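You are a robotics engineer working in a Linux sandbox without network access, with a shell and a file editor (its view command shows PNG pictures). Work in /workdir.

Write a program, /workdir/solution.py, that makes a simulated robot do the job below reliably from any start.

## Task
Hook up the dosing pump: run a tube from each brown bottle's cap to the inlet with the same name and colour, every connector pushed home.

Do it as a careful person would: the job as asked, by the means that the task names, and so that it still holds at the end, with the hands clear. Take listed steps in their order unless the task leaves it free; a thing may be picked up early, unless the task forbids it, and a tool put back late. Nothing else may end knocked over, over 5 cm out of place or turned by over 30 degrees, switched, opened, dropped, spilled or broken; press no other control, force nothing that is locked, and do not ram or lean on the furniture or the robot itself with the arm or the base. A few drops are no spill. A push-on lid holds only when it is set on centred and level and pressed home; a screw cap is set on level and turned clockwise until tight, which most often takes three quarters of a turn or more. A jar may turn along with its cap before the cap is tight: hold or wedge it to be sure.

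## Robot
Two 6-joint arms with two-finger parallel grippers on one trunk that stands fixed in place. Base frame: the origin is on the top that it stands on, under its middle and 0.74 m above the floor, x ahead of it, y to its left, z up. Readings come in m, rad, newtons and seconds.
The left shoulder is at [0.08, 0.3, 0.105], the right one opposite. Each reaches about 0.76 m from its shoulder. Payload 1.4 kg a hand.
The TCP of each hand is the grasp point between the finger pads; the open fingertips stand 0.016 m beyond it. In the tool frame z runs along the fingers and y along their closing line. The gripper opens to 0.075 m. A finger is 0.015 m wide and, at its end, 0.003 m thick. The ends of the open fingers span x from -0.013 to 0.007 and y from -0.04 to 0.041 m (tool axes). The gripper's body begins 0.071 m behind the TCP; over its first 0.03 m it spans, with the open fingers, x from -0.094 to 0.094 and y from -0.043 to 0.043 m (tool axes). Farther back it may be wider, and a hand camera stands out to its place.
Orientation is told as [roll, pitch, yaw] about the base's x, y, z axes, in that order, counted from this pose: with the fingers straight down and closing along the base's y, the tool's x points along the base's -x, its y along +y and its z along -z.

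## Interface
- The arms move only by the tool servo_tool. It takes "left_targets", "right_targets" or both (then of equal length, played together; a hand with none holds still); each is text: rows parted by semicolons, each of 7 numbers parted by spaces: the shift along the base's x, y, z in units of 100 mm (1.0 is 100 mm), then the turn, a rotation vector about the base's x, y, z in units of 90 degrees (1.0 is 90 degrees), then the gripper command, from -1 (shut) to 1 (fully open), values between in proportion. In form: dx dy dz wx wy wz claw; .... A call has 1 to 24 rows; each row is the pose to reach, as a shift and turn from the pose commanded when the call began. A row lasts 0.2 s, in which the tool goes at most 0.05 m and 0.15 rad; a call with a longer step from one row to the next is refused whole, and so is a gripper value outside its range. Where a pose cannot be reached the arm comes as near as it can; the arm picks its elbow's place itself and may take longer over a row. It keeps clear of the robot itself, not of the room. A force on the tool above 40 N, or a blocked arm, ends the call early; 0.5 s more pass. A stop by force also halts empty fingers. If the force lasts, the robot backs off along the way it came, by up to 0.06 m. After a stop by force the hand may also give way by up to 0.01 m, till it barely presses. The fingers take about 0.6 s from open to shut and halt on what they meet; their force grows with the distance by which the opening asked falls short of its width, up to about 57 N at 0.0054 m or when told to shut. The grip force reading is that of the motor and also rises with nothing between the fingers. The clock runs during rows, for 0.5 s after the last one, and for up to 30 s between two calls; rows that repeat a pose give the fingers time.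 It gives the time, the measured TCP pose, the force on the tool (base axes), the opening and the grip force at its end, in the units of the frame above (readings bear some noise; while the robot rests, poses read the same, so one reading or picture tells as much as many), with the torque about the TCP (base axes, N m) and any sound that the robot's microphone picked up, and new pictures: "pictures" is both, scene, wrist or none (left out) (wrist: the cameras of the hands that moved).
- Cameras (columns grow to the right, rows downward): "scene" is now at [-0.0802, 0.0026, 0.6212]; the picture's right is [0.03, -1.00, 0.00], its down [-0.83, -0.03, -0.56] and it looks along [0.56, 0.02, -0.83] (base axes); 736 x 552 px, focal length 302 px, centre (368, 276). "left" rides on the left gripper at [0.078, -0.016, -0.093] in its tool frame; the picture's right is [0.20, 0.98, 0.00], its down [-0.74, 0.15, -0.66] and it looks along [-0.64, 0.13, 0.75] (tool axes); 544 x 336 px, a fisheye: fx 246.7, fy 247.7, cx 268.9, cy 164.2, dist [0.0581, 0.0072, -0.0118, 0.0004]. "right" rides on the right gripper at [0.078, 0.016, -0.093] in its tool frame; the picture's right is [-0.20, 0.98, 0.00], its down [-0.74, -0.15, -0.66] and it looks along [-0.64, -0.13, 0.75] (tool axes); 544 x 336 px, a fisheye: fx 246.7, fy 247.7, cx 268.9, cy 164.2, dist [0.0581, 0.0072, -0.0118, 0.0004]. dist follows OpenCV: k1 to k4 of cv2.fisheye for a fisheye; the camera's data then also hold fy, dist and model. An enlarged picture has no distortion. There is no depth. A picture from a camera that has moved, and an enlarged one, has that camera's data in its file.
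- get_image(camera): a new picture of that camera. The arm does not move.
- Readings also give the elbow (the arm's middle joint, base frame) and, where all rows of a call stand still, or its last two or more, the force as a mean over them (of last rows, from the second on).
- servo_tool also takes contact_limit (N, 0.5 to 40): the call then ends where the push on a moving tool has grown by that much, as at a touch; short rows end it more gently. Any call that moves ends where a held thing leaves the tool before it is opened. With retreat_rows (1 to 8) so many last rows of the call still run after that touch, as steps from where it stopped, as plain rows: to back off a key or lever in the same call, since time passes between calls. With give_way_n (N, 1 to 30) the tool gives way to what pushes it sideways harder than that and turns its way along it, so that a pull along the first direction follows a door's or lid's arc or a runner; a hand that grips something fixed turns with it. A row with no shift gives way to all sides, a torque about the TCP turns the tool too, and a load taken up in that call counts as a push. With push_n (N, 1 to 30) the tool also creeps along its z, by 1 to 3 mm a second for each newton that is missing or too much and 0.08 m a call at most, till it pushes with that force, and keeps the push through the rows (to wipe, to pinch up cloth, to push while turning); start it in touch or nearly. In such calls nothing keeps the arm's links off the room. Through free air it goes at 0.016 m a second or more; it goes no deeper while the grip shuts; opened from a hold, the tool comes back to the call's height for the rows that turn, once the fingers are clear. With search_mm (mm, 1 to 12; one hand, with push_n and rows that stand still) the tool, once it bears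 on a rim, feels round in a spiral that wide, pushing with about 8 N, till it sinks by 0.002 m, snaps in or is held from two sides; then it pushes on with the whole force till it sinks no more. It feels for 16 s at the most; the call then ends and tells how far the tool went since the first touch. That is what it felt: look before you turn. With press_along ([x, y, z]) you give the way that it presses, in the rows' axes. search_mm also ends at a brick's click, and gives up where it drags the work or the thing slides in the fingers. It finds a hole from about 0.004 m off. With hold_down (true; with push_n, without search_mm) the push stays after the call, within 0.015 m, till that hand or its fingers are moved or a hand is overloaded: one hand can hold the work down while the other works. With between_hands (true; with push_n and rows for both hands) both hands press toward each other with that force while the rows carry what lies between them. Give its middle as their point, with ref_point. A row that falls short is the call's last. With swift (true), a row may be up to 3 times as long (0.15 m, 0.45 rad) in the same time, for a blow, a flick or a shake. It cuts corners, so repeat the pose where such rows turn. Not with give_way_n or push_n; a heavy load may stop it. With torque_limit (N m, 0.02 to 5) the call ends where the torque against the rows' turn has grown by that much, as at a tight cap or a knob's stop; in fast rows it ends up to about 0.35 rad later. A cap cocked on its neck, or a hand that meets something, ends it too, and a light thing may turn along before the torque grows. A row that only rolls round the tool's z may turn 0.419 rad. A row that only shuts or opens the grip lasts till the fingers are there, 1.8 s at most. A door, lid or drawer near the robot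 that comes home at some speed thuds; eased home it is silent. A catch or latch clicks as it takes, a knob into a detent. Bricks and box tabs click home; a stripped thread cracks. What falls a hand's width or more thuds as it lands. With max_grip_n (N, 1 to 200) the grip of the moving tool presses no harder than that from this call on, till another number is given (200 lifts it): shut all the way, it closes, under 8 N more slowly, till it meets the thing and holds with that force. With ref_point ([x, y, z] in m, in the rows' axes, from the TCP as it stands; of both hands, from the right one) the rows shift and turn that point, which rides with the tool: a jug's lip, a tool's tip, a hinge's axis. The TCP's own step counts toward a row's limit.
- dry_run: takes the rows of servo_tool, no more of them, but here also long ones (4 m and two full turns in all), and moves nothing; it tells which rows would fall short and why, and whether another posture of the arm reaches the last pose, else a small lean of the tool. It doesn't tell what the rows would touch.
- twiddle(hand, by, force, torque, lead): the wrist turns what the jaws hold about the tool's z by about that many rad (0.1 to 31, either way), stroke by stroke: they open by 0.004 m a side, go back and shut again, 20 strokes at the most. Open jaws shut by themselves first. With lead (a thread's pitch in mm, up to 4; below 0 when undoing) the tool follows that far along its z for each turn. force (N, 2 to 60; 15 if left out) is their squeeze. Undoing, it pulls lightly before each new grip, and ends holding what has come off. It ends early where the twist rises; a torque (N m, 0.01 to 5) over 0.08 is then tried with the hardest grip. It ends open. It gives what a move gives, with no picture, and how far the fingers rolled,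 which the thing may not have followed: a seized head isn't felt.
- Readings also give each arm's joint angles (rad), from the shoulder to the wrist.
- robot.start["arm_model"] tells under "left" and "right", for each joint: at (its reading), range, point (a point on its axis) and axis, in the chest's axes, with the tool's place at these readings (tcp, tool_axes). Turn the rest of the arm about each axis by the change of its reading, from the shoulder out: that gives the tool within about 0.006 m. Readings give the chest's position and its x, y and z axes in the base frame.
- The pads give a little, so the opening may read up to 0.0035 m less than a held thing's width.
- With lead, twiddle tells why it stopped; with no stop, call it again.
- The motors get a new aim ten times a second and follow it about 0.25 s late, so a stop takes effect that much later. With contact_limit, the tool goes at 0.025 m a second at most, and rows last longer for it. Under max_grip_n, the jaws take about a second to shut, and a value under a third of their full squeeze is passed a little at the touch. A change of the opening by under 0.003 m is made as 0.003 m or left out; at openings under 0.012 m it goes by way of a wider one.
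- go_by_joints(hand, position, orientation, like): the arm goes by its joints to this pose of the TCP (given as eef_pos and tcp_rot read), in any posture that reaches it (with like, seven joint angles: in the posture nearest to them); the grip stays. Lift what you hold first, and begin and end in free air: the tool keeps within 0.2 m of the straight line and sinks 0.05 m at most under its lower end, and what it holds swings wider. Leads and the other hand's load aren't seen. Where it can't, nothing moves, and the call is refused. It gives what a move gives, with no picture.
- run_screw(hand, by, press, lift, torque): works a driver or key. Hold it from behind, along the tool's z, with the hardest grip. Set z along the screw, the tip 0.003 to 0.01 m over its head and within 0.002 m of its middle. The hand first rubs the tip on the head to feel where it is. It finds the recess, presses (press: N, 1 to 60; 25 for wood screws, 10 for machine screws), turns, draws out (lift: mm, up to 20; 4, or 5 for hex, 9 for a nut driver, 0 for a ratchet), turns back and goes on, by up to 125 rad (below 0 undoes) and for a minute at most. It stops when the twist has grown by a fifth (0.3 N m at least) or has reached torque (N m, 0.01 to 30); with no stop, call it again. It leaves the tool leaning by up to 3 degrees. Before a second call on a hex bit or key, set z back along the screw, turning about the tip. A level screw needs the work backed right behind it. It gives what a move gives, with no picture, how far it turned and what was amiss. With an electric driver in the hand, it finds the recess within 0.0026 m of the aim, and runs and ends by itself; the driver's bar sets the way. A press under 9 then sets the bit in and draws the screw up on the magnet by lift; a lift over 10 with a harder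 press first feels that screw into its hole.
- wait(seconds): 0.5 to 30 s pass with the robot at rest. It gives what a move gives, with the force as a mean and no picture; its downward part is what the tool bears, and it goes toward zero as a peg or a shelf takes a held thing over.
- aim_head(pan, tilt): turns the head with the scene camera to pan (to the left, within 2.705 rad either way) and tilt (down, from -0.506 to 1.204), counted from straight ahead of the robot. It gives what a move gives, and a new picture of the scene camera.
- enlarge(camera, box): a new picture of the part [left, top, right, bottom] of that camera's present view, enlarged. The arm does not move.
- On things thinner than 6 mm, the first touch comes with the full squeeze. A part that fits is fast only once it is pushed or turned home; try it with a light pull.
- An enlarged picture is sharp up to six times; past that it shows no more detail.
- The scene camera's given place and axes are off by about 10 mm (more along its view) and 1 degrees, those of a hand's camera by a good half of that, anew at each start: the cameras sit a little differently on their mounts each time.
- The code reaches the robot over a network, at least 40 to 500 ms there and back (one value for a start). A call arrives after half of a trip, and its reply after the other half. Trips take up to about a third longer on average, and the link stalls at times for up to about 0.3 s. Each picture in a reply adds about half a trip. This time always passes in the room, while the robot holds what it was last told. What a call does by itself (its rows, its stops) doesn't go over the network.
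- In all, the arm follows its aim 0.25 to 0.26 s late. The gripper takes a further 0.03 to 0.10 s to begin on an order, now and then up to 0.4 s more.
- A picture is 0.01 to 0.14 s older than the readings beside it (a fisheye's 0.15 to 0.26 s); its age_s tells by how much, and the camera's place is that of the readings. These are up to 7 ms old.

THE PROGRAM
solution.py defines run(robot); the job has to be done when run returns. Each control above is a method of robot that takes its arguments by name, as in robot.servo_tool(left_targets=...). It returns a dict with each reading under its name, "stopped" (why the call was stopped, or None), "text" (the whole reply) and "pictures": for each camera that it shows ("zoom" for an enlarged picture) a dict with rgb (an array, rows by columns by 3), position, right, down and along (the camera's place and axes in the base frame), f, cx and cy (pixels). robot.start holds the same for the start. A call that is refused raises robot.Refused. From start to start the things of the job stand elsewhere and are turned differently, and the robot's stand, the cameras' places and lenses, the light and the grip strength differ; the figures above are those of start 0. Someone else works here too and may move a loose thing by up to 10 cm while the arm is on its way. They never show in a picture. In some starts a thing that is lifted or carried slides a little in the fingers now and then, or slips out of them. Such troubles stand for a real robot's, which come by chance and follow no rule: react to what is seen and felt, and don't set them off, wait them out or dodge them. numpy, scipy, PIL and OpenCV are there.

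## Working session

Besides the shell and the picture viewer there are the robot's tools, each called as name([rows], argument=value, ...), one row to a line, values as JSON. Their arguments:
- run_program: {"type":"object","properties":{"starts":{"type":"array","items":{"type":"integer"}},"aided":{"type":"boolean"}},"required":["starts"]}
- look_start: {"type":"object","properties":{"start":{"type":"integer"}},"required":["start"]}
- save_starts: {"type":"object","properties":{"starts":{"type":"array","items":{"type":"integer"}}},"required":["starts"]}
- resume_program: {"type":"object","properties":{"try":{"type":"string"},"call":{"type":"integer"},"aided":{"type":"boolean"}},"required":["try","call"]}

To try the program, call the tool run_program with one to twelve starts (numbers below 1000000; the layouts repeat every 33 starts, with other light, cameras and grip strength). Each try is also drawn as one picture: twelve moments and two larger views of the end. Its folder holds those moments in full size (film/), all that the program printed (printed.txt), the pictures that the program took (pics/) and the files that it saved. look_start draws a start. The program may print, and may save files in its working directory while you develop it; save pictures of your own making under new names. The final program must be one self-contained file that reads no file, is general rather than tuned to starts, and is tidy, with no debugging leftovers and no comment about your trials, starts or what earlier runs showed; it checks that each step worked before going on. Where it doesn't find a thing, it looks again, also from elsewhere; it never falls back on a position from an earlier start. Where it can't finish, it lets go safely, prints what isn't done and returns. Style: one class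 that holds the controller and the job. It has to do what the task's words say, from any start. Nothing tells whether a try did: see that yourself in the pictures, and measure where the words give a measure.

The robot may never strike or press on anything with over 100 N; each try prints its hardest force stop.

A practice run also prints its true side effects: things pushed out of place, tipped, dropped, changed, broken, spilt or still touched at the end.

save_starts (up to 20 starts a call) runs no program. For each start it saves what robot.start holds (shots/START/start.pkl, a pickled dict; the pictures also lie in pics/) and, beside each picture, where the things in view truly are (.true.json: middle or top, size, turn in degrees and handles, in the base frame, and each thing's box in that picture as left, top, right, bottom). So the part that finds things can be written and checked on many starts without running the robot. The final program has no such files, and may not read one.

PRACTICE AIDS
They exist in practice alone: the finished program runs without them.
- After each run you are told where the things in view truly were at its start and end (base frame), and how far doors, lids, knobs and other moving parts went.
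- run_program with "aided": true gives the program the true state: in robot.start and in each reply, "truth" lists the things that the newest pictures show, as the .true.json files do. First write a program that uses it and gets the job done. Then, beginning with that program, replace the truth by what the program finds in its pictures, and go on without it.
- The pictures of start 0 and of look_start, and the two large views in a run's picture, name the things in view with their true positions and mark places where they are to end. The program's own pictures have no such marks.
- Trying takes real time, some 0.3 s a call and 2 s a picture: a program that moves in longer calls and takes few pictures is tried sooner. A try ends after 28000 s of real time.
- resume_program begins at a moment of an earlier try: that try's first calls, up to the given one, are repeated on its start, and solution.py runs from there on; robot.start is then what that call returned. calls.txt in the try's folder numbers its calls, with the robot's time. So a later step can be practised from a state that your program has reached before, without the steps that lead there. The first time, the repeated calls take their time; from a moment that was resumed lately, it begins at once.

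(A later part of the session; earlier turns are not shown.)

```bash
cd /workdir && cat src/3_see.py src/4_see2.py
```

```text
    # ---------------------------------------------------------------- pictures

    @staticmethod
    def camera_of(picture, shift=0.0):
        return {"rgb": np.asarray(picture["rgb"], np.float32), "place": np.array(picture["position"]) + shift,
                "axes": np.array([picture["right"], picture["down"], picture["along"]]),
                "f": picture["f"], "centre": np.array([picture["cx"], picture["cy"]]) - 0.5}

    @staticmethod
    def project(cam, points):
        d = (points - cam["place"]) @ cam["axes"].T
        return cam["centre"] + cam["f"] * d[..., :2] / d[..., 2:]

    @staticmethod
    def rays(cam, pixels):
        d = (pixels - cam["centre"]) / cam["f"]
        return d @ cam["axes"][:2] + cam["axes"][2]

    def on_level(self, cam, pixels, height):
        ray = self.rays(cam, pixels)
        return cam["place"] + ray * (height - cam["place"][2]) / ray[..., 2:]

    @staticmethod
    def sample(image, pixels):
        where = [pixels[..., 1], pixels[..., 0]]
        if image.ndim == 2:
            return ndimage.map_coordinates(image, where, order=1, mode="nearest")
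        return np.stack([ndimage.map_coordinates(image[..., k], where, order=1, mode="nearest")
                         for k in range(image.shape[2])], -1)

    @staticmethod
    def chroma(rgb):
        """Hue and saturation as one complex number."""
        r, g, b = np.moveaxis(rgb, -1, 0)
        return (r - (g + b) / 2 + 0.866j * (g - b)) / (rgb.max(-1) + 10)

    @staticmethod
    def circle(count):
        angle = np.arange(count) * 2 * np.pi / count
        return np.c_[np.cos(angle), np.sin(angle), 0 * angle]

    def sharpen(self, image, points, normals, reach):
        """Moves points along their normals to where the image falls most steeply."""
        steps = np.linspace(-reach, reach, 13)
        profile = self.sample(image, points[:, None] + steps[:, None] * normals[:, None])
        fall = np.maximum(-np.diff(profile, axis=1), 0) ** 2 + 1e-9
        return points + normals * ((fall @ (steps[1:] + steps[:-1]) / 2) / fall.sum(1))[:, None]

    # ---------------------------------------------------------------- seeing connectors

    def blue_blobs(self, cam, least):
        """The outlines of the connector-blue patches, with the picture's blueness."""
        rgb = cv2.GaussianBlur(cam["rgb"], (0, 0), 0.8)
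        rgb = rgb / self.cast(rgb)
        blue = rgb[..., 2] - rgb[..., :2].max(-1)
        mask = ((blue > 0.3 * (rgb[..., 2] + 20)) & (rgb[..., 0] < rgb[..., 1] + 0.25 * blue + 4)).astype(np.uint8)
        mask = cv2.morphologyEx(mask, cv2.MORPH_CLOSE, np.ones((3, 3), np.uint8))
        blobs = []
        for contour in cv2.findContours(mask, cv2.RETR_EXTERNAL, cv2.CHAIN_APPROX_NONE)[0]:
            if cv2.contourArea(contour) < least:
                continue
            points = contour[:, 0].astype(float)
            along = np.roll(points, -3, 0) - np.roll(points, 3, 0)
            normals = np.c_[-along[:, 1], along[:, 0]] / (np.linalg.norm(along, axis=1)[:, None] + 1e-9)
            inside = ((points > 1) & (points < np.array(mask.shape[::-1]) - 2)).all(1)
            every = max(1, len(points) // 250)
            edge = self.sharpen(blue, points[inside][::every], normals[inside][::every], 3.0)
            blobs.append({"edge": edge, "normals": normals[inside][::every], "moments": cv2.moments(contour),
                          "cut": not inside.all()})
        return blobs

    def cast(self, rgb):
        """The colour cast, from the bright and nearly grey parts."""
        pixels = rgb[::4, ::4].reshape(-1, 3)
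        grey = pixels[(np.abs(self.chroma(pixels)) < 0.25) & (pixels.min(1) > 90) & (pixels.max(1) < 252)]
        if len(grey) < 100:
            return np.ones(3, np.float32)
        colour = np.median(grey, 0)
        return colour / colour.mean()

    def outline_gap(self, cam, middle, axis, pixels):
        """How far (m) each pixel lies outside the silhouette of a connector in this pose."""
        u = self.unit(np.cross(axis, middle - cam["place"]))
        ring = self.circle(24)[:, :2] @ np.array([u, np.cross(axis, u)])
        gaps = []
        for part in CONNECTOR:
            points = np.concatenate([middle + s * axis + r * ring for s, r in part])
            sides = ConvexHull(self.project(cam, points)).equations
            gaps.append((pixels @ sides[:, :2].T + sides[:, 2]).max(1))
        return np.min(gaps, 0) * np.linalg.norm(middle - cam["place"]) / cam["f"]

    def fit_connector(self, cam, edge, middle, axis, prior, grains):
        """Fits a connector to edge pixels, from coarse to fine; returns its pose and the gaps."""
        for grain in grains:
            u = self.unit(np.cross(axis, middle - cam["place"]))
            across = np.array([u, np.cross(axis, u)])

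            def pose(x):
                return middle + x[:3] * 1e-3, self.unit(axis + x[3:] @ across * 0.05)

            def misfit(x):
                gap = self.outline_gap(cam, *pose(x), edge) / grain
                return np.r_[np.sign(gap) * np.sqrt(np.log1p(gap**2) * 60 / len(edge)), prior(*pose(x))]

            middle, axis = pose(least_squares(misfit, np.zeros(5), diff_step=None, max_nfev=15).x)
        return middle, axis, self.outline_gap(cam, middle, axis, edge)

    def lying_connectors(self, cam, level, slack):
        """All connectors that lie about level at a height that is known within `slack`."""
        found = []
        size = cam["f"] / np.linalg.norm(self.on_level(cam, cam["centre"], level) - cam["place"])
        for blob in self.blue_blobs(cam, 70e-6 * size**2):
            if blob["cut"]:
                continue
            m = blob["moments"]
            pixel = np.array([m["m10"], m["m01"]]) / m["m00"]
            if self.rays(cam, pixel)[2] > -0.3:
                continue
            flat = self.on_level(cam, blob["edge"], level)
            middle = self.on_level(cam, pixel, level)
            axis = np.linalg.svd(flat - middle, full_matrices=False)[2][0]
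            if not 0.02 < np.ptp(flat @ axis) < 0.056:
                continue
            grain = max(0.00025, 0.5 / size)
            fits = [self.fit_connector(cam, blob["edge"], middle, sign * axis,
                                       lambda c, a: [(c[2] - level) / slack, a[2] / 0.04], (3 * grain, grain))
                    for sign in (1, -1)]
            middle, axis, gap = min(fits, key=lambda fit: np.log1p((fit[2] / grain) ** 2).mean())
            found.append({"middle": middle, "axis": axis, "fit": (np.abs(gap) < 2 * grain).mean()})
        return found

    # ---------------------------------------------------------------- seeing sockets

    def sockets_in(self, cam, level):
        """Dark holes in the middle of a coloured cap, or of a white disc on a coloured label."""
        rgb = cam["rgb"] / self.cast(cam["rgb"])
        bright = rgb.max(-1)
        size = cam["f"] / np.linalg.norm(self.on_level(cam, cam["centre"], level) - cam["place"])
        core = cv2.GaussianBlur(bright, (0, 0), 0.0009 * size)
        dip = core / (cv2.GaussianBlur(bright, (0, 0), 0.005 * size) + 1)
        lowest = ndimage.minimum_filter(dip, int(0.008 * size) + 1)
        ring = self.circle(32)
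        found = []
        for v, u in zip(*np.nonzero((dip == lowest) & (dip < 0.75))):
            pixel = np.array([u, v], float)
            if self.rays(cam, pixel)[2] > -0.3:
                continue
            place = self.on_level(cam, pixel, level)
            near, far = (self.sample(rgb, self.project(cam, place + r * ring)) for r in (0.0065, 0.0148))
            colours = self.chroma(far)
            colour = np.median(colours.real) + 1j * np.median(colours.imag)
            even = (np.abs(colours - colour) < 0.35 * abs(colour)).mean()
            contrast = core[v, u] / (np.percentile(near.max(1), 20) + 1)
            if abs(colour) > 0.3 and even > 0.6 and contrast < 0.7:
                kind = "inlet" if np.median(np.abs(self.chroma(near))) < 0.5 * abs(colour) else "cap"
                found.append({"kind": kind, "pixel": pixel, "hue": np.angle(colour), "score": even - contrast})
        return found

    def fit_hole(self, cam, pixel, level):
        """The middle and the axis of the hole at this pixel, from its dark ellipse."""
        middle, normal = self.on_level(cam, pixel, level), UP
        grey = cv2.GaussianBlur(cam["rgb"].mean(-1), (0, 0), 0.7)
        spokes = self.circle(64)
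        outward = self.project(cam, middle + HOLE_RADIUS * spokes) - pixel
        steps = np.linspace(0.3, 1.7, 57)
        profile = self.sample(grey, pixel + steps[:, None] * outward[:, None])
        dark = np.median(profile[:, :6])
        lit = profile > (dark + np.median(profile.max(1))) / 2
        edge = (pixel + steps[lit.argmax(1)][:, None] * outward)[lit.any(1)]
        if len(edge) < 30:
            return None
        edge = self.sharpen(-grey, edge, (outward / np.linalg.norm(outward, axis=1)[:, None])[lit.any(1)], 3.0)
        rays = self.rays(cam, edge)

        def gaps(x):
            c, n = middle + x[:3] * 1e-3, self.unit(normal + np.r_[x[3:], 0] * 0.1)
            hits = cam["place"] + rays * ((c - cam["place"]) @ n / (rays @ n))[:, None]
            return (np.linalg.norm(hits - c, axis=1) - HOLE_RADIUS) / 4e-5

        x = least_squares(lambda x: np.r_[gaps(x), x[3:]], np.zeros(5), loss="soft_l1").x
        x = least_squares(lambda x: np.r_[gaps(x), x[3:]], x, loss="cauchy").x
        if (np.abs(gaps(x)) < 2.5).sum() < 36:
            return None
        return middle + x[:3] * 1e-3, self.unit(normal + np.r_[x[3:], 0] * 0.1)

    # ---------------------------------------------------------------- seeing the hand

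    def lens_shift(self, cam, p, R, width):
        """Where the hand's camera truly sits, from where it shows the two open fingertips."""
        place = R.T @ (cam["place"] - p)
        rgb = cv2.GaussianBlur(cam["rgb"], (0, 0), 1.0)
        grey = rgb.max(-1)
        seen, true = [], []
        for side in (-1, 1):
            corner = np.array([0.006, side * (width / 2 + 0.0015), 0.016])
            xs, ys = np.meshgrid(np.arange(-0.02, 0.016, 1e-4), np.arange(-0.02, 0.02, 2e-4), indexing="ij")
            points = corner + np.stack([xs, ys, 0 * xs], -1)
            patch = self.sample(grey, self.project(cam, p + points @ R.T))
            dark, bright = np.percentile(patch, [3, 70])
            labels = ndimage.label(patch < (dark + bright) / 2)[0]
            if bright < 1.6 * dark or not labels[0].any():
                return None
            rows, columns = np.nonzero(labels == np.bincount(labels[0][labels[0] > 0]).argmax())
            top = rows >= rows.max() - 5
            if rows.max() > len(xs) - 3 or np.ptp(columns[top]) > 25:
                return None
            seen.append([points[rows.max(), 0, 0], points[0, columns[top], 1].mean(), corner[2]])
            true.append(corner)
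        seen, true = np.array(seen) - place, np.array(true)
        scale = (true[1, 1] - true[0, 1]) / (seen[1, 1] - seen[0, 1])
        shift = true.mean(0) - scale * seen.mean(0) - place
        return shift if np.linalg.norm(shift) < 0.02 and abs(seen[0, 0] - seen[1, 0]) < 0.003 else None

    def held_connector(self, cam, p, R, angle):
        """The middle and the spigot's direction of the connector between the fingers (tool frame)."""
        cam = dict(cam, place=R.T @ (cam["place"] - p), axes=cam["axes"] @ R)
        blobs = self.blue_blobs(cam, 100)
        if not blobs:
            return None
        edge, normals = (np.concatenate([blob[key] for blob in blobs]) for key in ("edge", "normals"))
        rays = self.rays(cam, edge)
        beside = (cam["place"] + rays * (0.012 - cam["place"][2]) / rays[:, 2:])[:, 1]
        outside = self.sample(cam["rgb"], edge + 5 * normals).max(1)
        hidden = (beside * np.sign(cam["place"][1]) > 0.0015) & (outside < 90)
        edge = edge[(np.abs(beside) < 0.009) & ~hidden]
        if len(edge) < 40:
            return None
        guesses = [(np.array([x, 0, 0.012 + 0.3 * x]), np.array([np.sin(a), 0, np.cos(a)]))
                   for x in np.arange(-0.008, 0.0081, 0.002) for a in angle + np.arange(-0.3, 0.31, 0.15)]
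        guesses.sort(key=lambda g: np.log1p((self.outline_gap(cam, *g, edge) / 0.0007) ** 2).sum())
        middle, axis, gap = self.fit_connector(
            cam, edge, *guesses[0], lambda c, a: [c[1] / 0.001, a[1] / 0.05, (c[2] - 0.012) / 0.01], (6e-4, 2e-4, 1e-4))
        return middle, axis, (np.abs(gap) < 0.0002).mean()
```

```bash
cd /workdir && cat base.py; echo ------; cat e14.py; echo ------; cat e15.py
```

```text
import numpy as np, json, time, cv2
from scipy.spatial.transform import Rotation as Rot
np.set_printoptions(precision=4,suppress=True,linewidth=170)
R0=np.diag([-1.,1,-1])
def rv(v): return Rot.from_rotvec(v).as_matrix()
def lg(R): return Rot.from_matrix(R).as_rotvec()
def unit(v): v=np.asarray(v,float); return v/np.linalg.norm(v)
def rpy2R(r): return Rot.from_euler('xyz',r).as_matrix()@R0
def rod(a,t):
    K=np.array([[0,-a[2],a[1]],[a[2],0,-a[0]],[-a[1],a[0],0]])
    return np.eye(3)+np.sin(t)*K+(1-np.cos(t))*K@K
MODEL={'left': {'at': [0.00716, 0.44646, 0.0, 1.27392, 1.43274, 1.56329, 0.0103], 'range': [[-2.58309, 3.01942], [-1.53589, 2.05949], [0.0, 0.0], [0.03491, 3.05433], [-1.53589, 1.53589], [0.03491, 3.10669], [-2.05949, 2.05949]], 'point': [[0.06, 0.3, -0.0409], [0.08, 0.2998, 0.0], [0.08, 0.2998, 0.0], [0.194, 0.299, 0.2382], [0.4452, 0.2972, 0.261], [0.4838, 0.2969, 0.1866], [0.4439, 0.297, 0.1517]], 'axis': [[0.0, 0.0, -1.0], [0.0072, 1.0, 0.0], [0.0, 0.0, 0.0], [0.0072, 1.0, 0.0], [0.0072, 1.0, 0.0], [0.9999, -0.0072, -0.0114], [0.0115, 0.0074, 0.9999]], 'slides': [False, False, False, False, False, False, False], 'tcp': [0.3984, 0.2959, 0.0212], 'tool_axes': [[-0.9999, -0.003, 0.0115], [-0.0031, 1.0, -0.0074], [-0.0115, -0.0074, -0.9999]]}, 'right': {'at': [0.00803, 0.44296, 0.0, 1.31353, 1.40359, 1.56155, 0.00995], 'range': [[-2.58309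, 3.01942], [-1.53589, 2.05949], [0.0, 0.0], [0.03491, 3.05433], [-1.53589, 1.53589], [0.03491, 3.10669], [-2.05949, 2.05949]], 'point': [[0.06, -0.3, -0.0409], [0.08, -0.2998, 0.0], [0.08, -0.2998, 0.0], [0.1931, -0.2989, 0.2386], [0.445, -0.2969, 0.2523], [0.4831, -0.2966, 0.1776], [0.443, -0.2966, 0.143]], 'axis': [[0.0, 0.0, 1.0], [-0.0081, 1.0, 0.0], [0.0, 0.0, 0.0], [-0.0081, 1.0, 0.0], [-0.0081, 1.0, 0.0], [-0.9998, -0.0081, 0.0184], [-0.0185, 0.0092, -0.9998]], 'slides': [False, False, False, False, False, False, False], 'tcp': [0.3966, -0.2953, 0.0129], 'tool_axes': [[-0.9998, 0.0018, 0.0185], [0.002, 1.0, 0.0091], [-0.0185, 0.0092, -0.9998]]}}
class Arm:
    def __init__(s,m,chest):
        k=[i for i,a in enumerate(m['axis']) if np.linalg.norm(a)>0.5]
        s.k=k
        s.at=np.array(m['at'])[k]; s.rng=np.array(m['range'])[k]
        s.pt=np.array(m['point'])[k]+chest; s.ax=np.array(m['axis'])[k]; s.ax/=np.linalg.norm(s.ax,axis=1)[:,None]
        s.tcp=np.array(m['tcp'])+chest; s.R=Rot.from_matrix(np.array(m['tool_axes']).T).as_matrix()
    def fk(s,q):
        R=np.eye(3); t=np.zeros(3); P=[];A=[]
        for i in range(6):
            p=R@s.pt[i]+t; a=R@s.ax[i]; P.append(p);A.append(a)
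            Ri=rod(a,q[i]-s.at[i]); R=Ri@R; t=Ri@(t-p)+p
        return R@s.tcp+t,R@s.R,np.array(P),np.array(A)
    def ik(s,p,R,q0,n=60):
        q=q0.copy()
        for _ in range(n):
            pp,RR,P,A=s.fk(q)
            e=np.r_[p-pp,0.2*lg(R@RR.T)]
            if np.linalg.norm(e)<1e-4: break
            J=np.vstack([np.cross(A,pp-P).T,0.2*A.T])
            dq=np.linalg.solve(J.T@J+1e-4*np.eye(6),J.T@e)
            dq*=min(1,0.4/np.abs(dq).max())
            q=np.clip(q+dq,s.rng[:,0],s.rng[:,1])
        return q,np.linalg.norm(e)
    def margin(s,q): return min((q-s.rng[:,0]).min(),(s.rng[:,1]-q).min())
def ray(c,u,v):
    return np.array(c['along'])+np.array(c['right'])*(u-c['cx'])/c['f']+np.array(c['down'])*(v-c['cy'])/c['f']
def proj(c,p):
    d=np.asarray(p)-c['position']; x,y,z=d@c['right'],d@c['down'],d@c['along']
    if c.get('model')=='fisheye':
        r=np.hypot(x,y); t=np.arctan2(r,z); k=c['dist']; td=t*(1+k[0]*t**2+k[1]*t**4+k[2]*t**6+k[3]*t**8)
        return np.array([c['cx']+c['f']*td*x/r,c['cy']+c['fy']*td*y/r])
    return np.array([c['cx']+c['f']*x/z,c['cy']+c['f']*y/z])
class B:
    def __init__(s,robot):
        s.r=robot; s.last=robot.start
        m=robot.start.get('arm_model',MODEL)
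        s.arm={h:Arm(m[h],np.array([0,0,0.1049])) for h in ('left','right')}
        s.cmd={h:s.pose(h) for h in s.arm}
        s.claw={h:(1.0 if s.last[h+'_width']>0.07 else -1.0 if s.last[h+'_finger_force']>5 else s.last[h+'_width']/0.0375-1) for h in s.arm}
        s.pics=dict(robot.start.get('pictures',{})); s.aim=dict(s.cmd); s.truth=robot.start.get('truth')
    def pose(s,h): return np.array(s.last[h+'_eef_pos']),rpy2R(s.last[h+'_tcp_rot'])
    def q(s,h): return np.array(s.last[h+'_joint angles'])[s.arm[h].k]
    def take(s,r):
        if 'left_eef_pos' in r: s.last=r
        s.pics.update(r.get('pictures',{}))
        if 'truth' in r: s.truth=r['truth']
        return r
    def send(s,paths,**kw):
        n=max(len(p) for p in paths.values()); r=None
        pic=kw.pop('pictures',None)
        for i in range(0,n,24):
            a={}
            for h,path in paths.items():
                path=(path+[path[-1]]*n)[:n][i:i+24]
                p0,Ra=s.cmd[h]
                if np.linalg.norm(path[0][0]-p0)>0.049 or np.linalg.norm(lg(path[0][1]@Ra.T))>0.149: p0,Ra=s.aim[h]
                a[h+'_targets']=';'.join(' '.join('%.5f'%x for x in np.r_[(p-p0)*10,lg(R@Ra.T)/(np.pi/2),g]) for p,R,g in path)
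                s.cmd[h]=path[-1][:2]; s.claw[h]=path[-1][2]
            if pic and i+24>=n: a['pictures']=pic
            r=s.take(s.r.servo_tool(**a,**kw))
            s.aim=dict(s.cmd)
            for h in s.cmd: s.cmd[h]=s.pose(h)
            if r['stopped']:
                print('STOPPED',r['stopped'][:90])
                break
        return r
    def line(s,h,p,R=None,g=None,step=0.04,start=None):
        p0,Ra=start or s.cmd[h]; R=Ra if R is None else R; g=s.claw[h] if g is None else g
        p=np.array(p,float); w=lg(R@Ra.T); n=max(1,int(np.ceil(max(np.linalg.norm(p-p0)/step,np.linalg.norm(w)/0.14))))
        return [(p0+(p-p0)*t,rv(w*t)@Ra,g) for t in np.arange(1,n+1)/n]
    def go(s,h,p,R=None,g=None,step=0.04,hold=0,**kw):
        L=s.line(h,p,R,g,step)
        return s.send({h:L+[L[-1]]*hold},**kw)
    def zoom(s,cam,p,half):
        if cam not in s.pics: s.take(s.r.get_image(camera=cam))
        c=s.pics[cam]
        if cam!='scene':
            c=s.cam(cam)
        u,v=proj(c,p); H,W=c['rgb'].shape[:2]
        hv=half*0.75 if cam=='scene' else half
        u=np.clip(u,half,W-half); v=np.clip(v,hv,H-hv)
        return s.take(s.r.enlarge(camera=cam,box=[int(u-half),int(v-hv),int(u+half),int(v+hv)]))['pictures']['zoom']
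    def cam(s,h):
        p,R=s.pose(h); sg=-1 if h=='left' else 1
        c=dict(s.pics[h]); c['position']=p+R@[0.078,0.016*sg,-0.093]
        c['right']=R@[-0.2*sg,0.98,0]; c['down']=R@[-0.74,-0.15*sg,-0.66]; c['along']=R@[-0.64,-0.13*sg,0.75]
        return c
    def show(s,h,tag=''):
        p,R=s.pose(h); pc,Rc=s.aim[h]; L=s.last
        print(tag,h,'t',L['time'],'p',p,'err mm',((p-pc)*1e3).round(1),'deg',np.degrees(lg(R@Rc.T)).round(1),'F',L[h+'_wrist_force'],'w',L[h+'_width'],L[h+'_finger_force'],'q',s.q(h).round(2),[ (k,v) for k,v in L.items() if 'sound' in k or 'search' in k or 'hear' in k])
UP=np.array([0,0,1.])
def frame(a,up,theta):
    z=np.cos(theta)*a-np.sin(theta)*up
    x=np.sin(theta)*a+np.cos(theta)*up
    return np.c_[x,np.cross(z,x),z]
def azv(d): return np.array([np.cos(np.radians(d)),np.sin(np.radians(d)),0])
def solve(b,h,p,R):
    A=b.arm[h]; best=None
    sg=-1 if h=='left' else 1
    w=p-R[:,2]*0.13-R[:,0]*0.044-A.pt[0]
    az=np.arctan2(w[1],w[0])
    for q6 in (-1.5,0,1.5):
      for q4 in (1.0,0):
        q,e=A.ik(p,R,np.array([sg*az,0.3,1.5,q4,1.57,q6]),80)
        if e<5e-4 and (best is None or A.margin(q)>A.margin(best)): best=q
    return best
def jpath(b,h,goals,g=None):
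    q0,_=b.arm[h].ik(*b.cmd[h],b.q(h)); out=[]; g=b.claw[h] if g is None else g
    for p,R in goals:
        q=solve(b,h,np.array(p),R); assert q is not None,(h,p)
        n=2
        while True:
            P=[b.arm[h].fk(q0+(q-q0)*t)[:2] for t in np.arange(n+1)/n]
            if all(np.linalg.norm(a[0]-c[0])<0.04 and np.linalg.norm(lg(a[1]@c[1].T))<0.14 for a,c in zip(P,P[1:])): break
            n+=1
        out+=[x+(g,) for x in P[1:]]; q0=q
    return out
def conns(b):
    return [(np.array(t['centre']),t['yaw'],t['tilt']) for t in b.truth if t['name']=='tube connector']
class AK:
    """closed-form kinematics; angles: base yaw, shoulder, elbow, wrist pitch, wrist swing (to the left), roll"""
    def __init__(s,h):
        s.base=np.array([0.06,0.3 if h=='left' else -0.3,0]); s.sh=np.array([0.02,0.1049]); s.L1=0.2641; s.L2=np.hypot(.245,.06); s.k=np.arctan2(.06,.245); s.L3=0.074; s.t=np.array([0.044,0,0.1663])
        s.lo=np.array([-3.019 if h=='left' else -2.583,-1.536,0.035,-1.536,-1.536,-2.059]); s.hi=np.array([2.583 if h=='left' else 3.019,2.059,3.054,1.536,1.536,2.059])
    def ik(s,p,R):
        W=p-R@s.t-s.base; az=np.arctan2(W[...,1],W[...,0]); r=np.hypot(W[...,0],W[...,1])
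        c,n=np.cos(az),np.sin(az); z=R[...,2]; x=R[...,0]
        zr=z[...,0]*c+z[...,1]*n; zl=-z[...,0]*n+z[...,1]*c
        ph=np.arctan2(-z[...,2],zr)
        v=-np.stack([np.sin(ph)*c,np.sin(ph)*n,np.cos(ph)],-1)
        roll=np.arctan2((x*np.cross(z,v)).sum(-1),(x*v).sum(-1))
        a=r-s.L3*np.cos(ph)-s.sh[0]; bb=W[...,2]+s.L3*np.sin(ph)-s.sh[1]; d=np.hypot(a,bb)
        with np.errstate(invalid='ignore'):
            q2=np.arctan2(a,bb)-np.arccos((s.L1**2+d*d-s.L2**2)/(2*s.L1*d))
            q3=np.pi-np.arccos((s.L1**2+s.L2**2-d*d)/(2*s.L1*s.L2))+s.k
        q4=(ph-q2-q3+np.pi/2+np.pi)%(2*np.pi)-np.pi
        return np.stack([az,q2,q3,q4,np.arcsin(np.clip(zl,-1,1)),roll],-1)
    def margin(s,q): return np.nan_to_num(np.minimum(q-s.lo,s.hi-q).min(-1),nan=-9)
    def fk(s,q):
        az,q2,q3,q4,q5,q6=np.moveaxis(q,-1,0); o=np.zeros_like(az)
        er=np.stack([np.cos(az),np.sin(az),o],-1); n=np.stack([-np.sin(az),np.cos(az),o],-1)
        dirn=lambda a:np.cos(a)[...,None]*er-np.sin(a)[...,None]*UP
        S=s.base+er*s.sh[0]+UP*s.sh[1]; E=S+s.L1*dirn(q2-np.pi/2); J=E+s.L2*dirn(q2+q3-np.pi/2-s.k)
        ph=q2+q3-np.pi/2+q4; u=dirn(ph); W=J+s.L3*u; v=dirn(ph+np.pi/2)
        z=np.cos(q5)[...,None]*u+np.sin(q5)[...,None]*n
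        x=np.cos(q6)[...,None]*v+np.sin(q6)[...,None]*np.cross(z,v)
        R=np.stack([x,np.cross(z,x),z],-1)
        return W+R@s.t,R,(S,E,J,W,v)
K={h:AK(h) for h in ('left','right')}
def jpath(b,h,goals,g=None):
    q0=K[h].ik(*b.cmd[h]); out=[]; g=b.claw[h] if g is None else g
    for G in goals:
        q=K[h].ik(np.array(G[0]),G[1]) if len(G)==2 else np.array(G,float); assert K[h].margin(q)>0,(h,G,q)
        n=2
        while True:
            P,Rs,_=K[h].fk(q0+(q-q0)*(np.arange(n+1)/n)[:,None])
            if np.linalg.norm(np.diff(P,axis=0),axis=1).max()<0.04 and Rot.from_matrix(Rs[1:]@Rs[:-1].transpose(0,2,1)).magnitude().max()<0.14: break
            n+=1
        out+=[(a,c,g) for a,c in zip(P[1:],Rs[1:])]; q0=q
    return out
TH=np.radians(59); APEX=np.array([-0.005,0,0.016])
def near(b,p):
    c=min(conns(b),key=lambda c:np.linalg.norm(c[0]-p)); return c
def tip(b,h): p,R=b.pose(h); return p+R@APEX
def extra(r): return [l for l in r['text'].split('\n') if not l.startswith(('left_','right_','chest','head','time','left joints','right joints'))]
def hand_balls(h,w=0.012):
    sg=-1 if h=='left' else 1; B=[]
    for s in (-1,1):
        y=w/2
        B+=[(0.004,s*(y+0.003),0.0,0.004),(0.002,s*(y+0.005),-0.015,0.006),(0.0,s*(y+0.008),-0.032,0.008),(-0.002,s*(y+0.013),-0.05,0.011),
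            (-0.016,s*(y+0.003),0.0,0.004),(-0.03,s*(y+0.005),-0.016,0.006),(-0.046,s*(y+0.008),-0.035,0.008),(-0.066,s*(y+0.011),-0.052,0.010),(-0.084,s*(y+0.013),-0.06,0.011)]
        B+=[(x,s*0.031,-0.076,0.013) for x in (-0.082,-0.056,-0.03,-0.003)]
    B+=[(-0.044,0,z,0.031) for z in (-0.10,-0.13,-0.16)]+[(-0.082,0,-0.097,0.014)]
    B+=[(0.086,sg*0.018,-0.103,0.019)]+[(x,sg*0.018*(x+0.044)/0.13,-0.112,0.009) for x in (0.0,0.02,0.04,0.06)]
    return np.array(B)
def balls(h,q,w=0.012):
    p,R,(S,E,J,W,v)=K[h].fk(q); H=hand_balls(h,w)
    P=[p[...,None,:]+H[:,:3]@np.swapaxes(R,-1,-2)]; r=[H[:,3]]
    for a,c,n,rad in ((S,E,6,0.045),(E,J,6,0.042),(J,W+v*0.035,3,0.036),(W-v*0.04,W-v*0.075,2,0.035)):
        t=np.linspace(0,1,n)[:,None]; P.append(a[...,None,:]*(1-t)+c[...,None,:]*t); r.append(np.full(n,rad))
    return np.concatenate(P,-2),np.concatenate(r)
def box_d(P,lo,hi):
    d=np.maximum(np.array(lo)-P,P-np.array(hi)); return np.linalg.norm(np.maximum(d,0),axis=-1)+np.minimum(d.max(-1),0)
def cyl_d(P,x,y,r,top):
    a=np.hypot(P[...,0]-x,P[...,1]-y)-r; c=P[...,2]-top
    return np.hypot(np.maximum(a,0),np.maximum(c,0))+np.minimum(np.maximum(a,c),0)
def room_d(P,X=0.175):
    D=[box_d(P,(X-0.05,-0.06,-1),(X+0.05,0.157,0.079)),box_d(P,(X,-0.05,-1),(X+0.068,0.147,0.062)),box_d(P,(X-0.043,0.168,-1),(X+0.043,0.342,0.03)),box_d(P,(X-0.043,-0.242,-1),(X+0.043,-0.068,0.03))]
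    for y in (0.295,0.215,-0.115,-0.195): D+=[cyl_d(P,X,y,0.032,0.07),cyl_d(P,X,y,0.02,0.104)]
    D+=[cyl_d(P,X+0.125,-0.383,0.024,0.092),cyl_d(P,X+0.125,-0.467,0.024,0.092),cyl_d(P,X-0.037,-0.385,0.012,0.176),cyl_d(P,X+0.01,-0.385,0.03,0.04)]
    return np.min(D,0)

def tpick(b,T,back=0.007):
    W=0.034/0.0375-1
    G={}
    for h,(c,a) in T.items():
        R=frame(a,UP,TH); p=c*[1,1,0]-a*back-R@APEX; G[h]=(p,R)
    b.send({h:jpath(b,h,[(G[h][0]+UP*0.08,frame(T[h][1],UP,1.5)),(G[h][0]+UP*0.025,G[h][1])],W) for h in T},pictures='wrist')
    for h in T:
        b.zoom(h,b.pose(h)[0]+b.pose(h)[1]@[0.0,0,0.008],50)
        r=b.go(h,G[h][0]-UP*0.006,G[h][1],step=0.01,contact_limit=4); b.show(h,'down')
        b.go(h,b.cmd[h][0],g=-1,hold=4)
        b.zoom(h,b.pose(h)[0]+b.pose(h)[1]@[0.0,0,0.008],50)
    b.send({h:b.line(h,b.cmd[h][0]+UP*0.08+T[h][1]*-0.02,frame(T[h][1],UP,1.5),step=0.02) for h in T})
def talign(b,h,S,zs=(0.045,0.030,0.022,0.022),pics=True):
    b.take(b.r.get_image(camera='scene'))
    for dz in zs:
        c,yaw,tilt=near(b,tip(b,h))
        b.go(h,b.cmd[h][0]+S+UP*dz-c,pictures='both' if pics else 'scene')
        c,yaw,tilt=near(b,tip(b,h)); print(' off mm',(c-S)*1e3,yaw,tilt)
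        if pics: b.zoom(h,b.pose(h)[0]+b.pose(h)[1]@[0.0,0,0.008]-UP*(dz/2-0.005),50+dz*500)
def jac(h,q,pt=None):
    p,R,(S,E,J,W,v)=K[h].fk(q); n=np.array([-np.sin(q[0]),np.cos(q[0]),0]); pt=p if pt is None else pt
    A=np.array([UP,n,n,n,-v,R[:,2]]); P=np.array([K[h].base,S,E,J,W,W])
    return np.vstack([np.cross(A,pt-P).T,A.T])
def wrench(b,h): return np.r_[b.last[h+'_wrist_force'],b.last[h+'_wrist_torque']]
def myq(b,h):
    q=b.q(h).copy(); q[4]-=np.pi/2
    return q*([-1,1,1,1,1,-1] if h=='left' else [1,1,1,1,-1,1])
def rows(p0,R0_,L): return ';'.join(' '.join('%.5f'%x for x in np.r_[(p-p0)*10,lg(R@R0_.T)/(np.pi/2),g]) for p,R,g in L)
KJ=np.array([78,78,75,9,9,5.])
def tau(b,h):
    q=K[h].ik(*b.pose(h)); return -jac(h,q).T@wrench(b,h)
def shove(b,h,p,R,f,tipv,n=3,hold=2,g=None,**kw):
    """aim so that the hand rests at (p,R) while its tip presses with f"""
    q=K[h].ik(*b.pose(h)); qc=q+tau(b,h)/KJ
    qd=K[h].ik(p,R); qn=qd+jac(h,qd,p+R@tipv)[:3].T@f/KJ
    g=b.claw[h] if g is None else g
    n=max(n,int(np.abs(qn-qc).max()/0.06)+1)
    p0,Ra,_=K[h].fk(qc); L=[K[h].fk(qc+(qn-qc)*t)[:2]+(g,) for t in list(np.arange(1,n+1)/n)+[1]*hold]
    r=b.take(b.r.servo_tool(**{h+'_targets':rows(p0,Ra,L)},**kw)); b.cmd[h]=b.pose(h); b.aim[h]=(p,R)
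    if r['stopped']: print('STOP',r['stopped'][:100])
    return r
class Push:
    def __init__(s,b,h,tipv):
        s.b,s.h,s.tipv=b,h,tipv; s.qc=K[h].ik(*b.pose(h))+tau(b,h)/KJ*(np.linalg.norm(wrench(b,h)[:3])>2)
    def to(s,p,R,f,n=2,hold=1,g=-1,**kw):
        b,h=s.b,s.h; qd=K[h].ik(p,R); qn=qd+jac(h,qd,p+R@s.tipv)[:3].T@f/KJ; qc=s.qc
        n=max(n,int(np.abs(qn-qc).max()/0.06)+1)
        p0,Ra,_=K[h].fk(qc); L=[K[h].fk(qc+(qn-qc)*t)[:2]+(g,) for t in list(np.arange(1,n+1)/n)+[1]*hold]
        r=b.take(b.r.servo_tool(**{h+'_targets':rows(p0,Ra,L)},**kw)); b.cmd[h]=b.pose(h); b.aim[h]=(p,R); s.qc=qn
        if r['stopped']: print('STOP',r['stopped'][:100])
        return r
def brief(b,h,tipv,tag=''):
    p,R=b.pose(h); c,yaw,tilt=near(b,tip(b,h))
    print(tag,'tip',((p+R@tipv)*1e3).round(1),'rot',np.degrees(lg(R@b.aim[h][1].T)).round(1),'F',b.last[h+'_wrist_force'],'true',(c*1e3).round(),tilt,extra(b.last))
def ramp(b,h,tipv,Fs,R0_=None,pics='scene',stop=True,P=None):
    R0_=b.pose(h)[1] if R0_ is None else R0_
    P=P or Push(b,h,tipv); snapped=False
    for F in Fs:
        if snapped and stop and F>=last: continue
        last=F
        p,R=b.pose(h); q=K[h].ik(p,R); J=jac(h,q,p+R@tipv)
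        dq=J[:3].T@(-UP*F+wrench(b,h)[:3])/KJ*1.1+np.linalg.solve(J.T@J+1e-4*np.eye(6),J.T@np.r_[0,0,0,0.7*lg(R0_@R.T)])
        qc=P.qc; qn=qc+dq; n=max(2,int(np.abs(dq).max()/0.04)+1)
        p0,Ra,_=K[h].fk(qc); L=[K[h].fk(qc+dq*t)[:2]+(-1,) for t in list(np.arange(1,n+1)/n)+[1]*2]
        r=b.take(b.r.servo_tool(**{h+'_targets':rows(p0,Ra,L)},pictures=pics)); b.cmd[h]=b.pose(h); b.aim[h]=(p,R0_); P.qc=qn
        if r['stopped']: P=Push(b,h,tipv)
        brief(b,h,tipv,'F%d'%F)
        snapped|='snap' in r['text']
    return snapped
def park(h):
    sg=1 if h=='left' else -1
    return [sg*0.9,-0.1,1.5,1.0,0,0]
------
TH=np.radians(62)
def pivot(b,h,y,o,yo,lean=0.45):
    a=np.array([np.sin(TH),0,np.cos(TH)]); tipv=np.array([-0.0019,0,0.0109])+a*0.021
    z=lambda: b.zoom(h,b.pose(h)[0]+b.pose(h)[1]@[0.0,0,0.012],45)
    b.send({h:jpath(b,h,[([0.35,y,0.07],R0)]),o:jpath(b,o,[([0.37,yo,0.08],R0)])},pictures='both'); z()
    b.go(h,[0.295,y,0.05],R0); b.go(h,[0.29,y,0.0],R0,step=0.01,contact_limit=4,pictures='both'); brief(b,h,tipv,'touch')
    z0=b.pose(h)[0][2]+0.011
    b.go(h,[0.28,y,z0+0.004],R0); b.go(h,[0.255,y,z0],R0)
    b.go(h,[0.215,y,z0],R0,step=0.01,contact_limit=3,pictures='both'); brief(b,h,tipv,'wall')
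    p=b.pose(h)[0]
    b.go(h,p,max_grip_n=1,hold=2); b.show(h)
    P=Push(b,h,tipv); fv=np.array([0.007,0,0.016])
    for F,psi,up in ((3,0,0.001),(5,0,0.002),(5,0.15,0.003),(5,0.3,0.003),(5,lean,0.003)):
        R=rv([0,psi,0])@R0; pn,Rn=b.pose(h); t=pn+Rn@fv; t[1:]=(p+R0@fv+UP*up)[1:]
        P.to(t-R@fv,R,np.array([-F,0,0]),pictures='scene',hold=2); brief(b,h,tipv,'%s pull %d'%(psi,F))
    P.to(t-R@fv,R,np.array([-2,0,0]),hold=3,max_grip_n=200)
    P.to(p+[0.04,0,0.03],R0,np.zeros(3),pictures='both'); brief(b,h,tipv,'off'); z()
    b.go(h,[0.34,y,0.06],R0)
def run(robot):
    b=B(robot)
    pivot(b,'left',0.255,'right',-0.02)
    pivot(b,'right',-0.155,'left',0.12)
------
T2=np.radians(9); A2=np.array([np.sin(T2),0,np.cos(T2)]); CEN=np.array([-0.001,0,0.012]); TIPV=CEN+A2*0.018
def plug(b,h,S,az):
    R=frame(-UP,azv(az),T2); at=lambda p:np.array(p)-R@TIPV
    b.send({h:jpath(b,h,[(at(S+[0.07,-0.04,0.03]),frame(-UP,azv(az),T2+0.1))])},pictures='scene')
    b.go(h,at(S+[0.02,-0.01,0.025]),R,pictures='both')
    for dz in (0.034,0.024,0.021):
        c,yaw,tilt=near(b,tip(b,h))
        b.go(h,b.cmd[h][0]+S+UP*dz-c,R,pictures='both')
        c,yaw,tilt=near(b,tip(b,h)); print(' off mm',(c-S)*1e3,yaw,tilt,b.q(h),extra(b.last))
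        b.zoom(h,b.pose(h)[0]+b.pose(h)[1]@TIPV-UP*(dz-0.02),50)
    c=near(b,tip(b,h))[0]; b.go(h,b.cmd[h][0]+S+UP*0.016-c,R,pictures='scene'); brief(b,h,TIPV,'touch')
    r=b.go(h,b.cmd[h][0],R,hold=4,push_n=8,search_mm=3,press_along=[0,0,-1],pictures='scene'); brief(b,h,TIPV,'search')
    p0=b.pose(h)[0]
    b.zoom(h,b.pose(h)[0]+b.pose(h)[1]@TIPV,50)
    ok=ramp(b,h,TIPV,(6,12,17,20,23,26,10,0),R)
    b.zoom(h,b.pose(h)[0]+b.pose(h)[1]@TIPV,50)
    b.go(h,b.cmd[h][0],g=0.030/0.0375-1,hold=3,pictures='scene'); brief(b,h,TIPV,'open')
    b.zoom(h,b.pose(h)[0]+b.pose(h)[1]@TIPV,50)
    q=K[h].ik(*b.pose(h)); p,R=b.pose(h)
    b.go(h,p+[0.0,0,0.02],R,pictures='both')
    q=K[h].ik(*b.pose(h))
    b.send({h:jpath(b,h,[[q[0],q[1]-0.1,q[2]-0.2,q[3]-0.1,q[4],q[5]]])},pictures='both')
    b.send({h:jpath(b,h,[[q[0],q[1]-0.1,q[2]-0.6,q[3]-0.1,0,0]])},pictures='scene')
    b.send({h:jpath(b,h,[park(h)])},pictures='scene')
def run(robot):
    b=B(robot)
    plug(b,'right',np.array([0.1768,0.124,0.078]),-170)
    b.zoom('scene',[0.175,0.22,0.15],130)
```

View /workdir/start0/pics/000_scene.png

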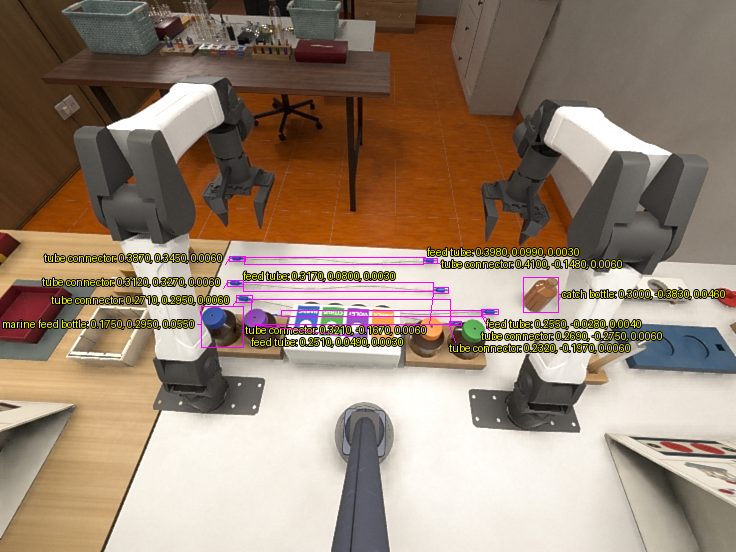

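```bash
cd /workdir && cat e16.py; echo -----; cat off.py; echo -----; cat e13.py; echo ----; cat fake.py; echo ---; cat last.sh; cat grid.py; ls runs | tail -12; ls runs/032_start0; cat runs/032_start0/printed.txt | cut -c1-220
```

```text
import pickle
TH=np.radians(62)
LOG=[]
def rec(b,tag,h,pic):
    p,R=b.pose(h) if h!='scene' else (None,None)
    d={k:v for k,v in pic.items() if k!='rgb'}; d['png']=cv2.imencode('.png',pic['rgb'])[1]
    LOG.append(dict(tag=tag,h=h,p=p,R=R,pic=d,truth=b.truth,width=b.last.get(h+'_width')))
def run(robot):
    b=B(robot)
    b.send({h:jpath(b,h,[park(h)]) for h in K})
    b.take(robot.aim_head(pan=0,tilt=1.0)); c=b.pics['scene']; rec(b,'scene','scene',c); C=conns(b)
    for y in (0.24,-0.2):
        half=int(0.27*c['f']/0.62); rec(b,'sz','scene',b.zoom('scene',[0.28,y,0.03],half))
    T={}
    for h,sg in (('left',1),('right',-1)):
        c,yaw,_=max([c for c in C if c[0][1]*sg>0 and c[0][0]<0.43],key=lambda c:c[0][0]); T[h]=(c,azv(yaw-90))
    G={}
    for h,(c,a) in T.items():
        R=frame(a,UP,TH); G[h]=(c*[1,1,0]-a*0.010-R@APEX,R)
    b.send({h:jpath(b,h,[(G[h][0]+UP*0.07,G[h][1])],1.0)*1 for h in T},pictures='wrist')
    for h in T: rec(b,'open',h,b.zoom(h,b.pose(h)[0]+b.pose(h)[1]@[0.005,0,0.016],100))
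    b.send({h:b.line(h,G[h][0]+UP*0.025,G[h][1],-0.25)*4 for h in T},pictures='wrist')
    for h in T: rec(b,'pre',h,b.zoom(h,b.pose(h)[0]+b.pose(h)[1]@[0.0,0,0.016],65))
    for h in T:
        r=b.go(h,G[h][0]-UP*0.006,G[h][1],step=0.01,contact_limit=4,pictures='wrist')
        rec(b,'down',h,b.zoom(h,b.pose(h)[0]+b.pose(h)[1]@[0.0,0,0.012],45))
        b.go(h,b.cmd[h][0],g=-1,hold=4)
        rec(b,'shut',h,b.zoom(h,b.pose(h)[0]+b.pose(h)[1]@[0.0,0,0.012],45))
    b.send({h:b.line(h,b.cmd[h][0]+UP*0.08+T[h][1]*-0.02,frame(T[h][1],UP,1.5),step=0.02) for h in T})
    X=0.225 if min(c[0][0] for c in C)>0.285 and max(c[0][0] for c in C)>0.41 else 0.175
    b.send({'left':jpath(b,'left',[([0.36,0.25,0.08],R0)]),'right':jpath(b,'right',[([0.37,-0.05,0.08],R0)])},pictures='wrist')
    for h in T: rec(b,'held',h,b.zoom(h,b.pose(h)[0]+b.pose(h)[1]@[0.0,0,0.012],45))
    pickle.dump(LOG,open('log.pkl','wb'))
    b.send({'left':jpath(b,'left',[([0.36,0.25,0.16],R0),([X+0.05,0.255,0.16],R0)]),'right':jpath(b,'right',[([0.37,-0.05,0.16],R0),([X+0.05,-0.06,0.15],R0)])},pictures='wrist')
    for h in T: rec(b,'sock',h,b.zoom(h,b.pose(h)[0]+b.pose(h)[1]@[0.02,0,0.05],110))
    pickle.dump(LOG,open('log.pkl','wb'))
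-----
import pickle,glob,cv2,numpy as np,time
np.set_printoptions(precision=4,suppress=True,linewidth=170)
G={}
exec(''.join(open(f).read() for f in sorted(glob.glob('/workdir/src/[0-8]*.py'))),G); globals().update(G)
J=PumpHookup.__new__(PumpHookup)
def load(f):
    L=pickle.load(open(f,'rb'))
    for e in L:
        e['pic']['rgb']=cv2.imdecode(e['pic']['png'],1); e['cam']=J.camera_of(e['pic'])
        e['C']=[(np.array(t['centre']),t['yaw'],t['tilt']) for t in (e['truth'] or []) if t['name']=='tube connector']
    return L
def draw(im,cam,c,a,col=(0,0,255)):
    u=J.unit(np.cross(a,c-cam['place'])); ring=J.circle(24)[:,:2]@np.array([u,np.cross(a,u)])
    for part in CONNECTOR:
        P=J.project(cam,np.concatenate([c+s*a+r*ring for s,r in part])); P=P[ConvexHull(P).vertices]
        cv2.polylines(im,[(P*16).round().astype(np.int32)],True,col,1,cv2.LINE_AA,4)
def bgr(cam): return cam['rgb'][...,::-1].astype(np.uint8).copy()
def sheet(ims,cols,h,out='v/a.png'):
    ims=[cv2.resize(i,None,fx=h/i.shape[0],fy=h/i.shape[0],interpolation=cv2.INTER_AREA)[:h] for i in ims]
    rows=[np.hstack(ims[i:i+cols]) for i in range(0,len(ims),cols)]; w=max(r.shape[1] for r in rows)
    cv2.imwrite(out,np.vstack([np.pad(r,((0,0),(0,w-r.shape[1]),(0,0))) for r in rows]))
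-----
TH=np.radians(62)
def allc(b,tag):
    b.take(b.r.get_image(camera='scene')); print(tag,[(tuple((c*1e3).round().astype(int).tolist()),y,t) for c,y,t in conns(b)])
def HP(h,p,pitch,roll):
    p=np.array(p); d=p-K[h].base; az=np.arctan2(d[1],d[0])
    return p,rv([0,0,az])@rv([0,-np.radians(90-pitch),0])@R0@rv([0,0,roll])
def run(robot):
    b=B(robot); h='right'; sg=-1
    W=[([0.34,sg*0.25,0.2],70,-1.2),([0.36,sg*0.2,0.32],45,-1.3),([0.38,sg*0.15,0.42],20,-1.5),([0.38,sg*0.15,0.52],-5,-1.7),([0.38,sg*0.1,0.6],-25,-1.9)]
    for w in W+W[::-1][1:]:
        b.send({h:jpath(b,h,[HP(h,*w)])}); allc(b,w[0])
    b.send({h:jpath(b,h,[([0.35,sg*0.3,0.06],frame(azv(-90),UP,TH))])}); allc(b,'e')
----
# offline stand-in: follows the rows exactly, to catch unreachable waypoints before a run
import pickle, runpy, numpy as np, json, sys
from scipy.spatial.transform import Rotation as Rot
class Fake:
    class Refused(Exception): pass
    def __init__(s):
        s.start=pickle.load(open('/workdir/shots/0/start.pkl','rb')); s.start['truth']=json.load(open('/workdir/shots/0/pics/000_scene.true.json'))['things']; s.s=dict(s.start)
    def servo_tool(s,**k):
        s.s=dict(s.s)
        for h in ('left','right'):
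            if h+'_targets' in k:
                r=np.array(k[h+'_targets'].split(';')[-1].split(),float)
                s.s[h+'_eef_pos']=list(np.array(s.s[h+'_eef_pos'])+r[:3]/10)
                s.s[h+'_tcp_rot']=list((Rot.from_rotvec(r[3:6]*np.pi/2)*Rot.from_euler('xyz',s.s[h+'_tcp_rot'])).as_euler('xyz'))
        return s.s
    def enlarge(s,**k): return dict(s.s,pictures={'zoom':s.start['pictures']['scene']})
    def __getattr__(s,n): return lambda **k: s.s
import os; os.chdir('/tmp')
runpy.run_path('/workdir/solution.py')['run'](Fake()); print('fake ok')
---
#!/bin/bash
cd /workdir; R=$(ls -d runs/* | tail -1); echo $R; ls $R/pics/*.png | xargs -n1 basename | sed 's/.png//' | tr '\n' ' '
import sys, cv2, numpy as np
# usage: grid.py out cols height files...
out,cols,h=sys.argv[1],int(sys.argv[2]),int(sys.argv[3])
ims=[]
for f in sys.argv[4:]:
    im=cv2.imread(f); s=h/im.shape[0]
    im=cv2.resize(im,None,fx=s,fy=s,interpolation=cv2.INTER_AREA if s<1 else cv2.INTER_CUBIC)[:h]
    cv2.putText(im,f.split('/')[-1][:-4],(3,14),0,0.5,(0,0,255),1); ims.append(im)
rows=[np.hstack(ims[i:i+cols]) for i in range(0,len(ims),cols)]
w=max(r.shape[1] for r in rows)
cv2.imwrite(out,np.vstack([np.pad(r,((0,0),(0,w-r.shape[1]),(0,0))) for r in rows]))
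028_start0
029_start0
030_start0
031_start0
032_start0
033_start0
034_start1
034_start12
034_start22
034_start26
034_start5
034_start7
calls.txt
film
film.png
pics
printed.txt
solution.py
 off mm [ 0.  1. 33.] -53.0 4 [ 0.051 -0.583  2.079  1.499  1.618  0.305] []
 off mm [-3.  0. 23.] -53.0 3 [ 0.056 -0.599  2.128  1.471  1.618  0.309] []
 off mm [ 0.  0. 20.] -53.0 4 [ 0.054 -0.6    2.14   1.45   1.618  0.312] []
touch tip [170.5 288.1 113.6] rot [-0.2  0.1 -0. ] F [0.1, 1.1, 2.4] true [175. 294. 121.] 3 []
search tip [170.5 288.8 108.4] rot [-0.2 -0.7  0.5] F [-2.5, 0.6, 10.8] true [174. 294. 117.] 4 ['the left tool went since the first touch: [-0.0002, 0.0001, -0.0029]']
F6 tip [168.4 289.6 108.5] rot [-0.2  0.1 -0.1] F [0.6, -1.1, 7.1] true [174. 294. 117.] 4 []
F12 tip [169.3 288.3 108.1] rot [-0.2  0.1 -0.3] F [0.4, 0.1, 12.0] true [174. 294. 117.] 4 []
F17 tip [169.4 288.  107.6] rot [-0.   0.1 -0.2] F [0.9, 0.5, 14.5] true [174. 294. 117.] 4 []
F20 tip [169.7 288.8 104.1] rot [0.2 0.2 0.1] F [0.1, 0.0, 17.4] true [175. 294. 113.] 4 ['heard: snap']
F10 tip [170.  289.1 105.3] rot [ 0.1 -0.3  0.1] F [0.7, 0.2, 10.4] true [175. 295. 113.] 4 []
F0 tip [171.3 289.8 106. ] rot [ 0.  -0.1  0. ] F [-0.3, -1.1, -0.4] true [175. 295. 113.] 3 []
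open tip [174.9 289.8 106.1] rot [ 0.3 -0.7  0. ] F [-0.3, 0.3, 0.0] true [175. 295. 113.] 2 []
Traceback (most recent call last):
  File "solution.py", line 306, in run
    plug(b,'right',np.array([0.1768,0.124,0.078]),-170)
    ~~~~^^^^^^^^^^^^^^^^^^^^^^^^^^^^^^^^^^^^^^^^^^^^^^^
  File "solution.py", line 281, in plug
    b.send({h:jpath(b,h,[(at(S+[0.10,0,0.04]),frame(-UP,azv(az),T2+0.1))])},pictures='scene')
              ~~~~~^^^^^^^^^^^^^^^^^^^^^^^^^^^^^^^^^^^^^^^^^^^^^^^^^^^^^^^
  File "solution.py", line 166, in jpath
    q=K[h].ik(np.array(G[0]),G[1]) if len(G)==2 else np.array(G,float); assert K[h].margin(q)>0,(h,G,q)
                                                                               ^^^^^^^^^^^^^^^^
AssertionError: ('right', (array([0.274 , 0.1235, 0.1477]), array([[-0.9524, -0.1736,  0.2504],
       [-0.1679,  0.9848,  0.0442],
       [-0.2543,  0.    , -0.9671]])), array([ 1.1025,     nan,     nan,     nan, -0.2049,  0.9119]))
```

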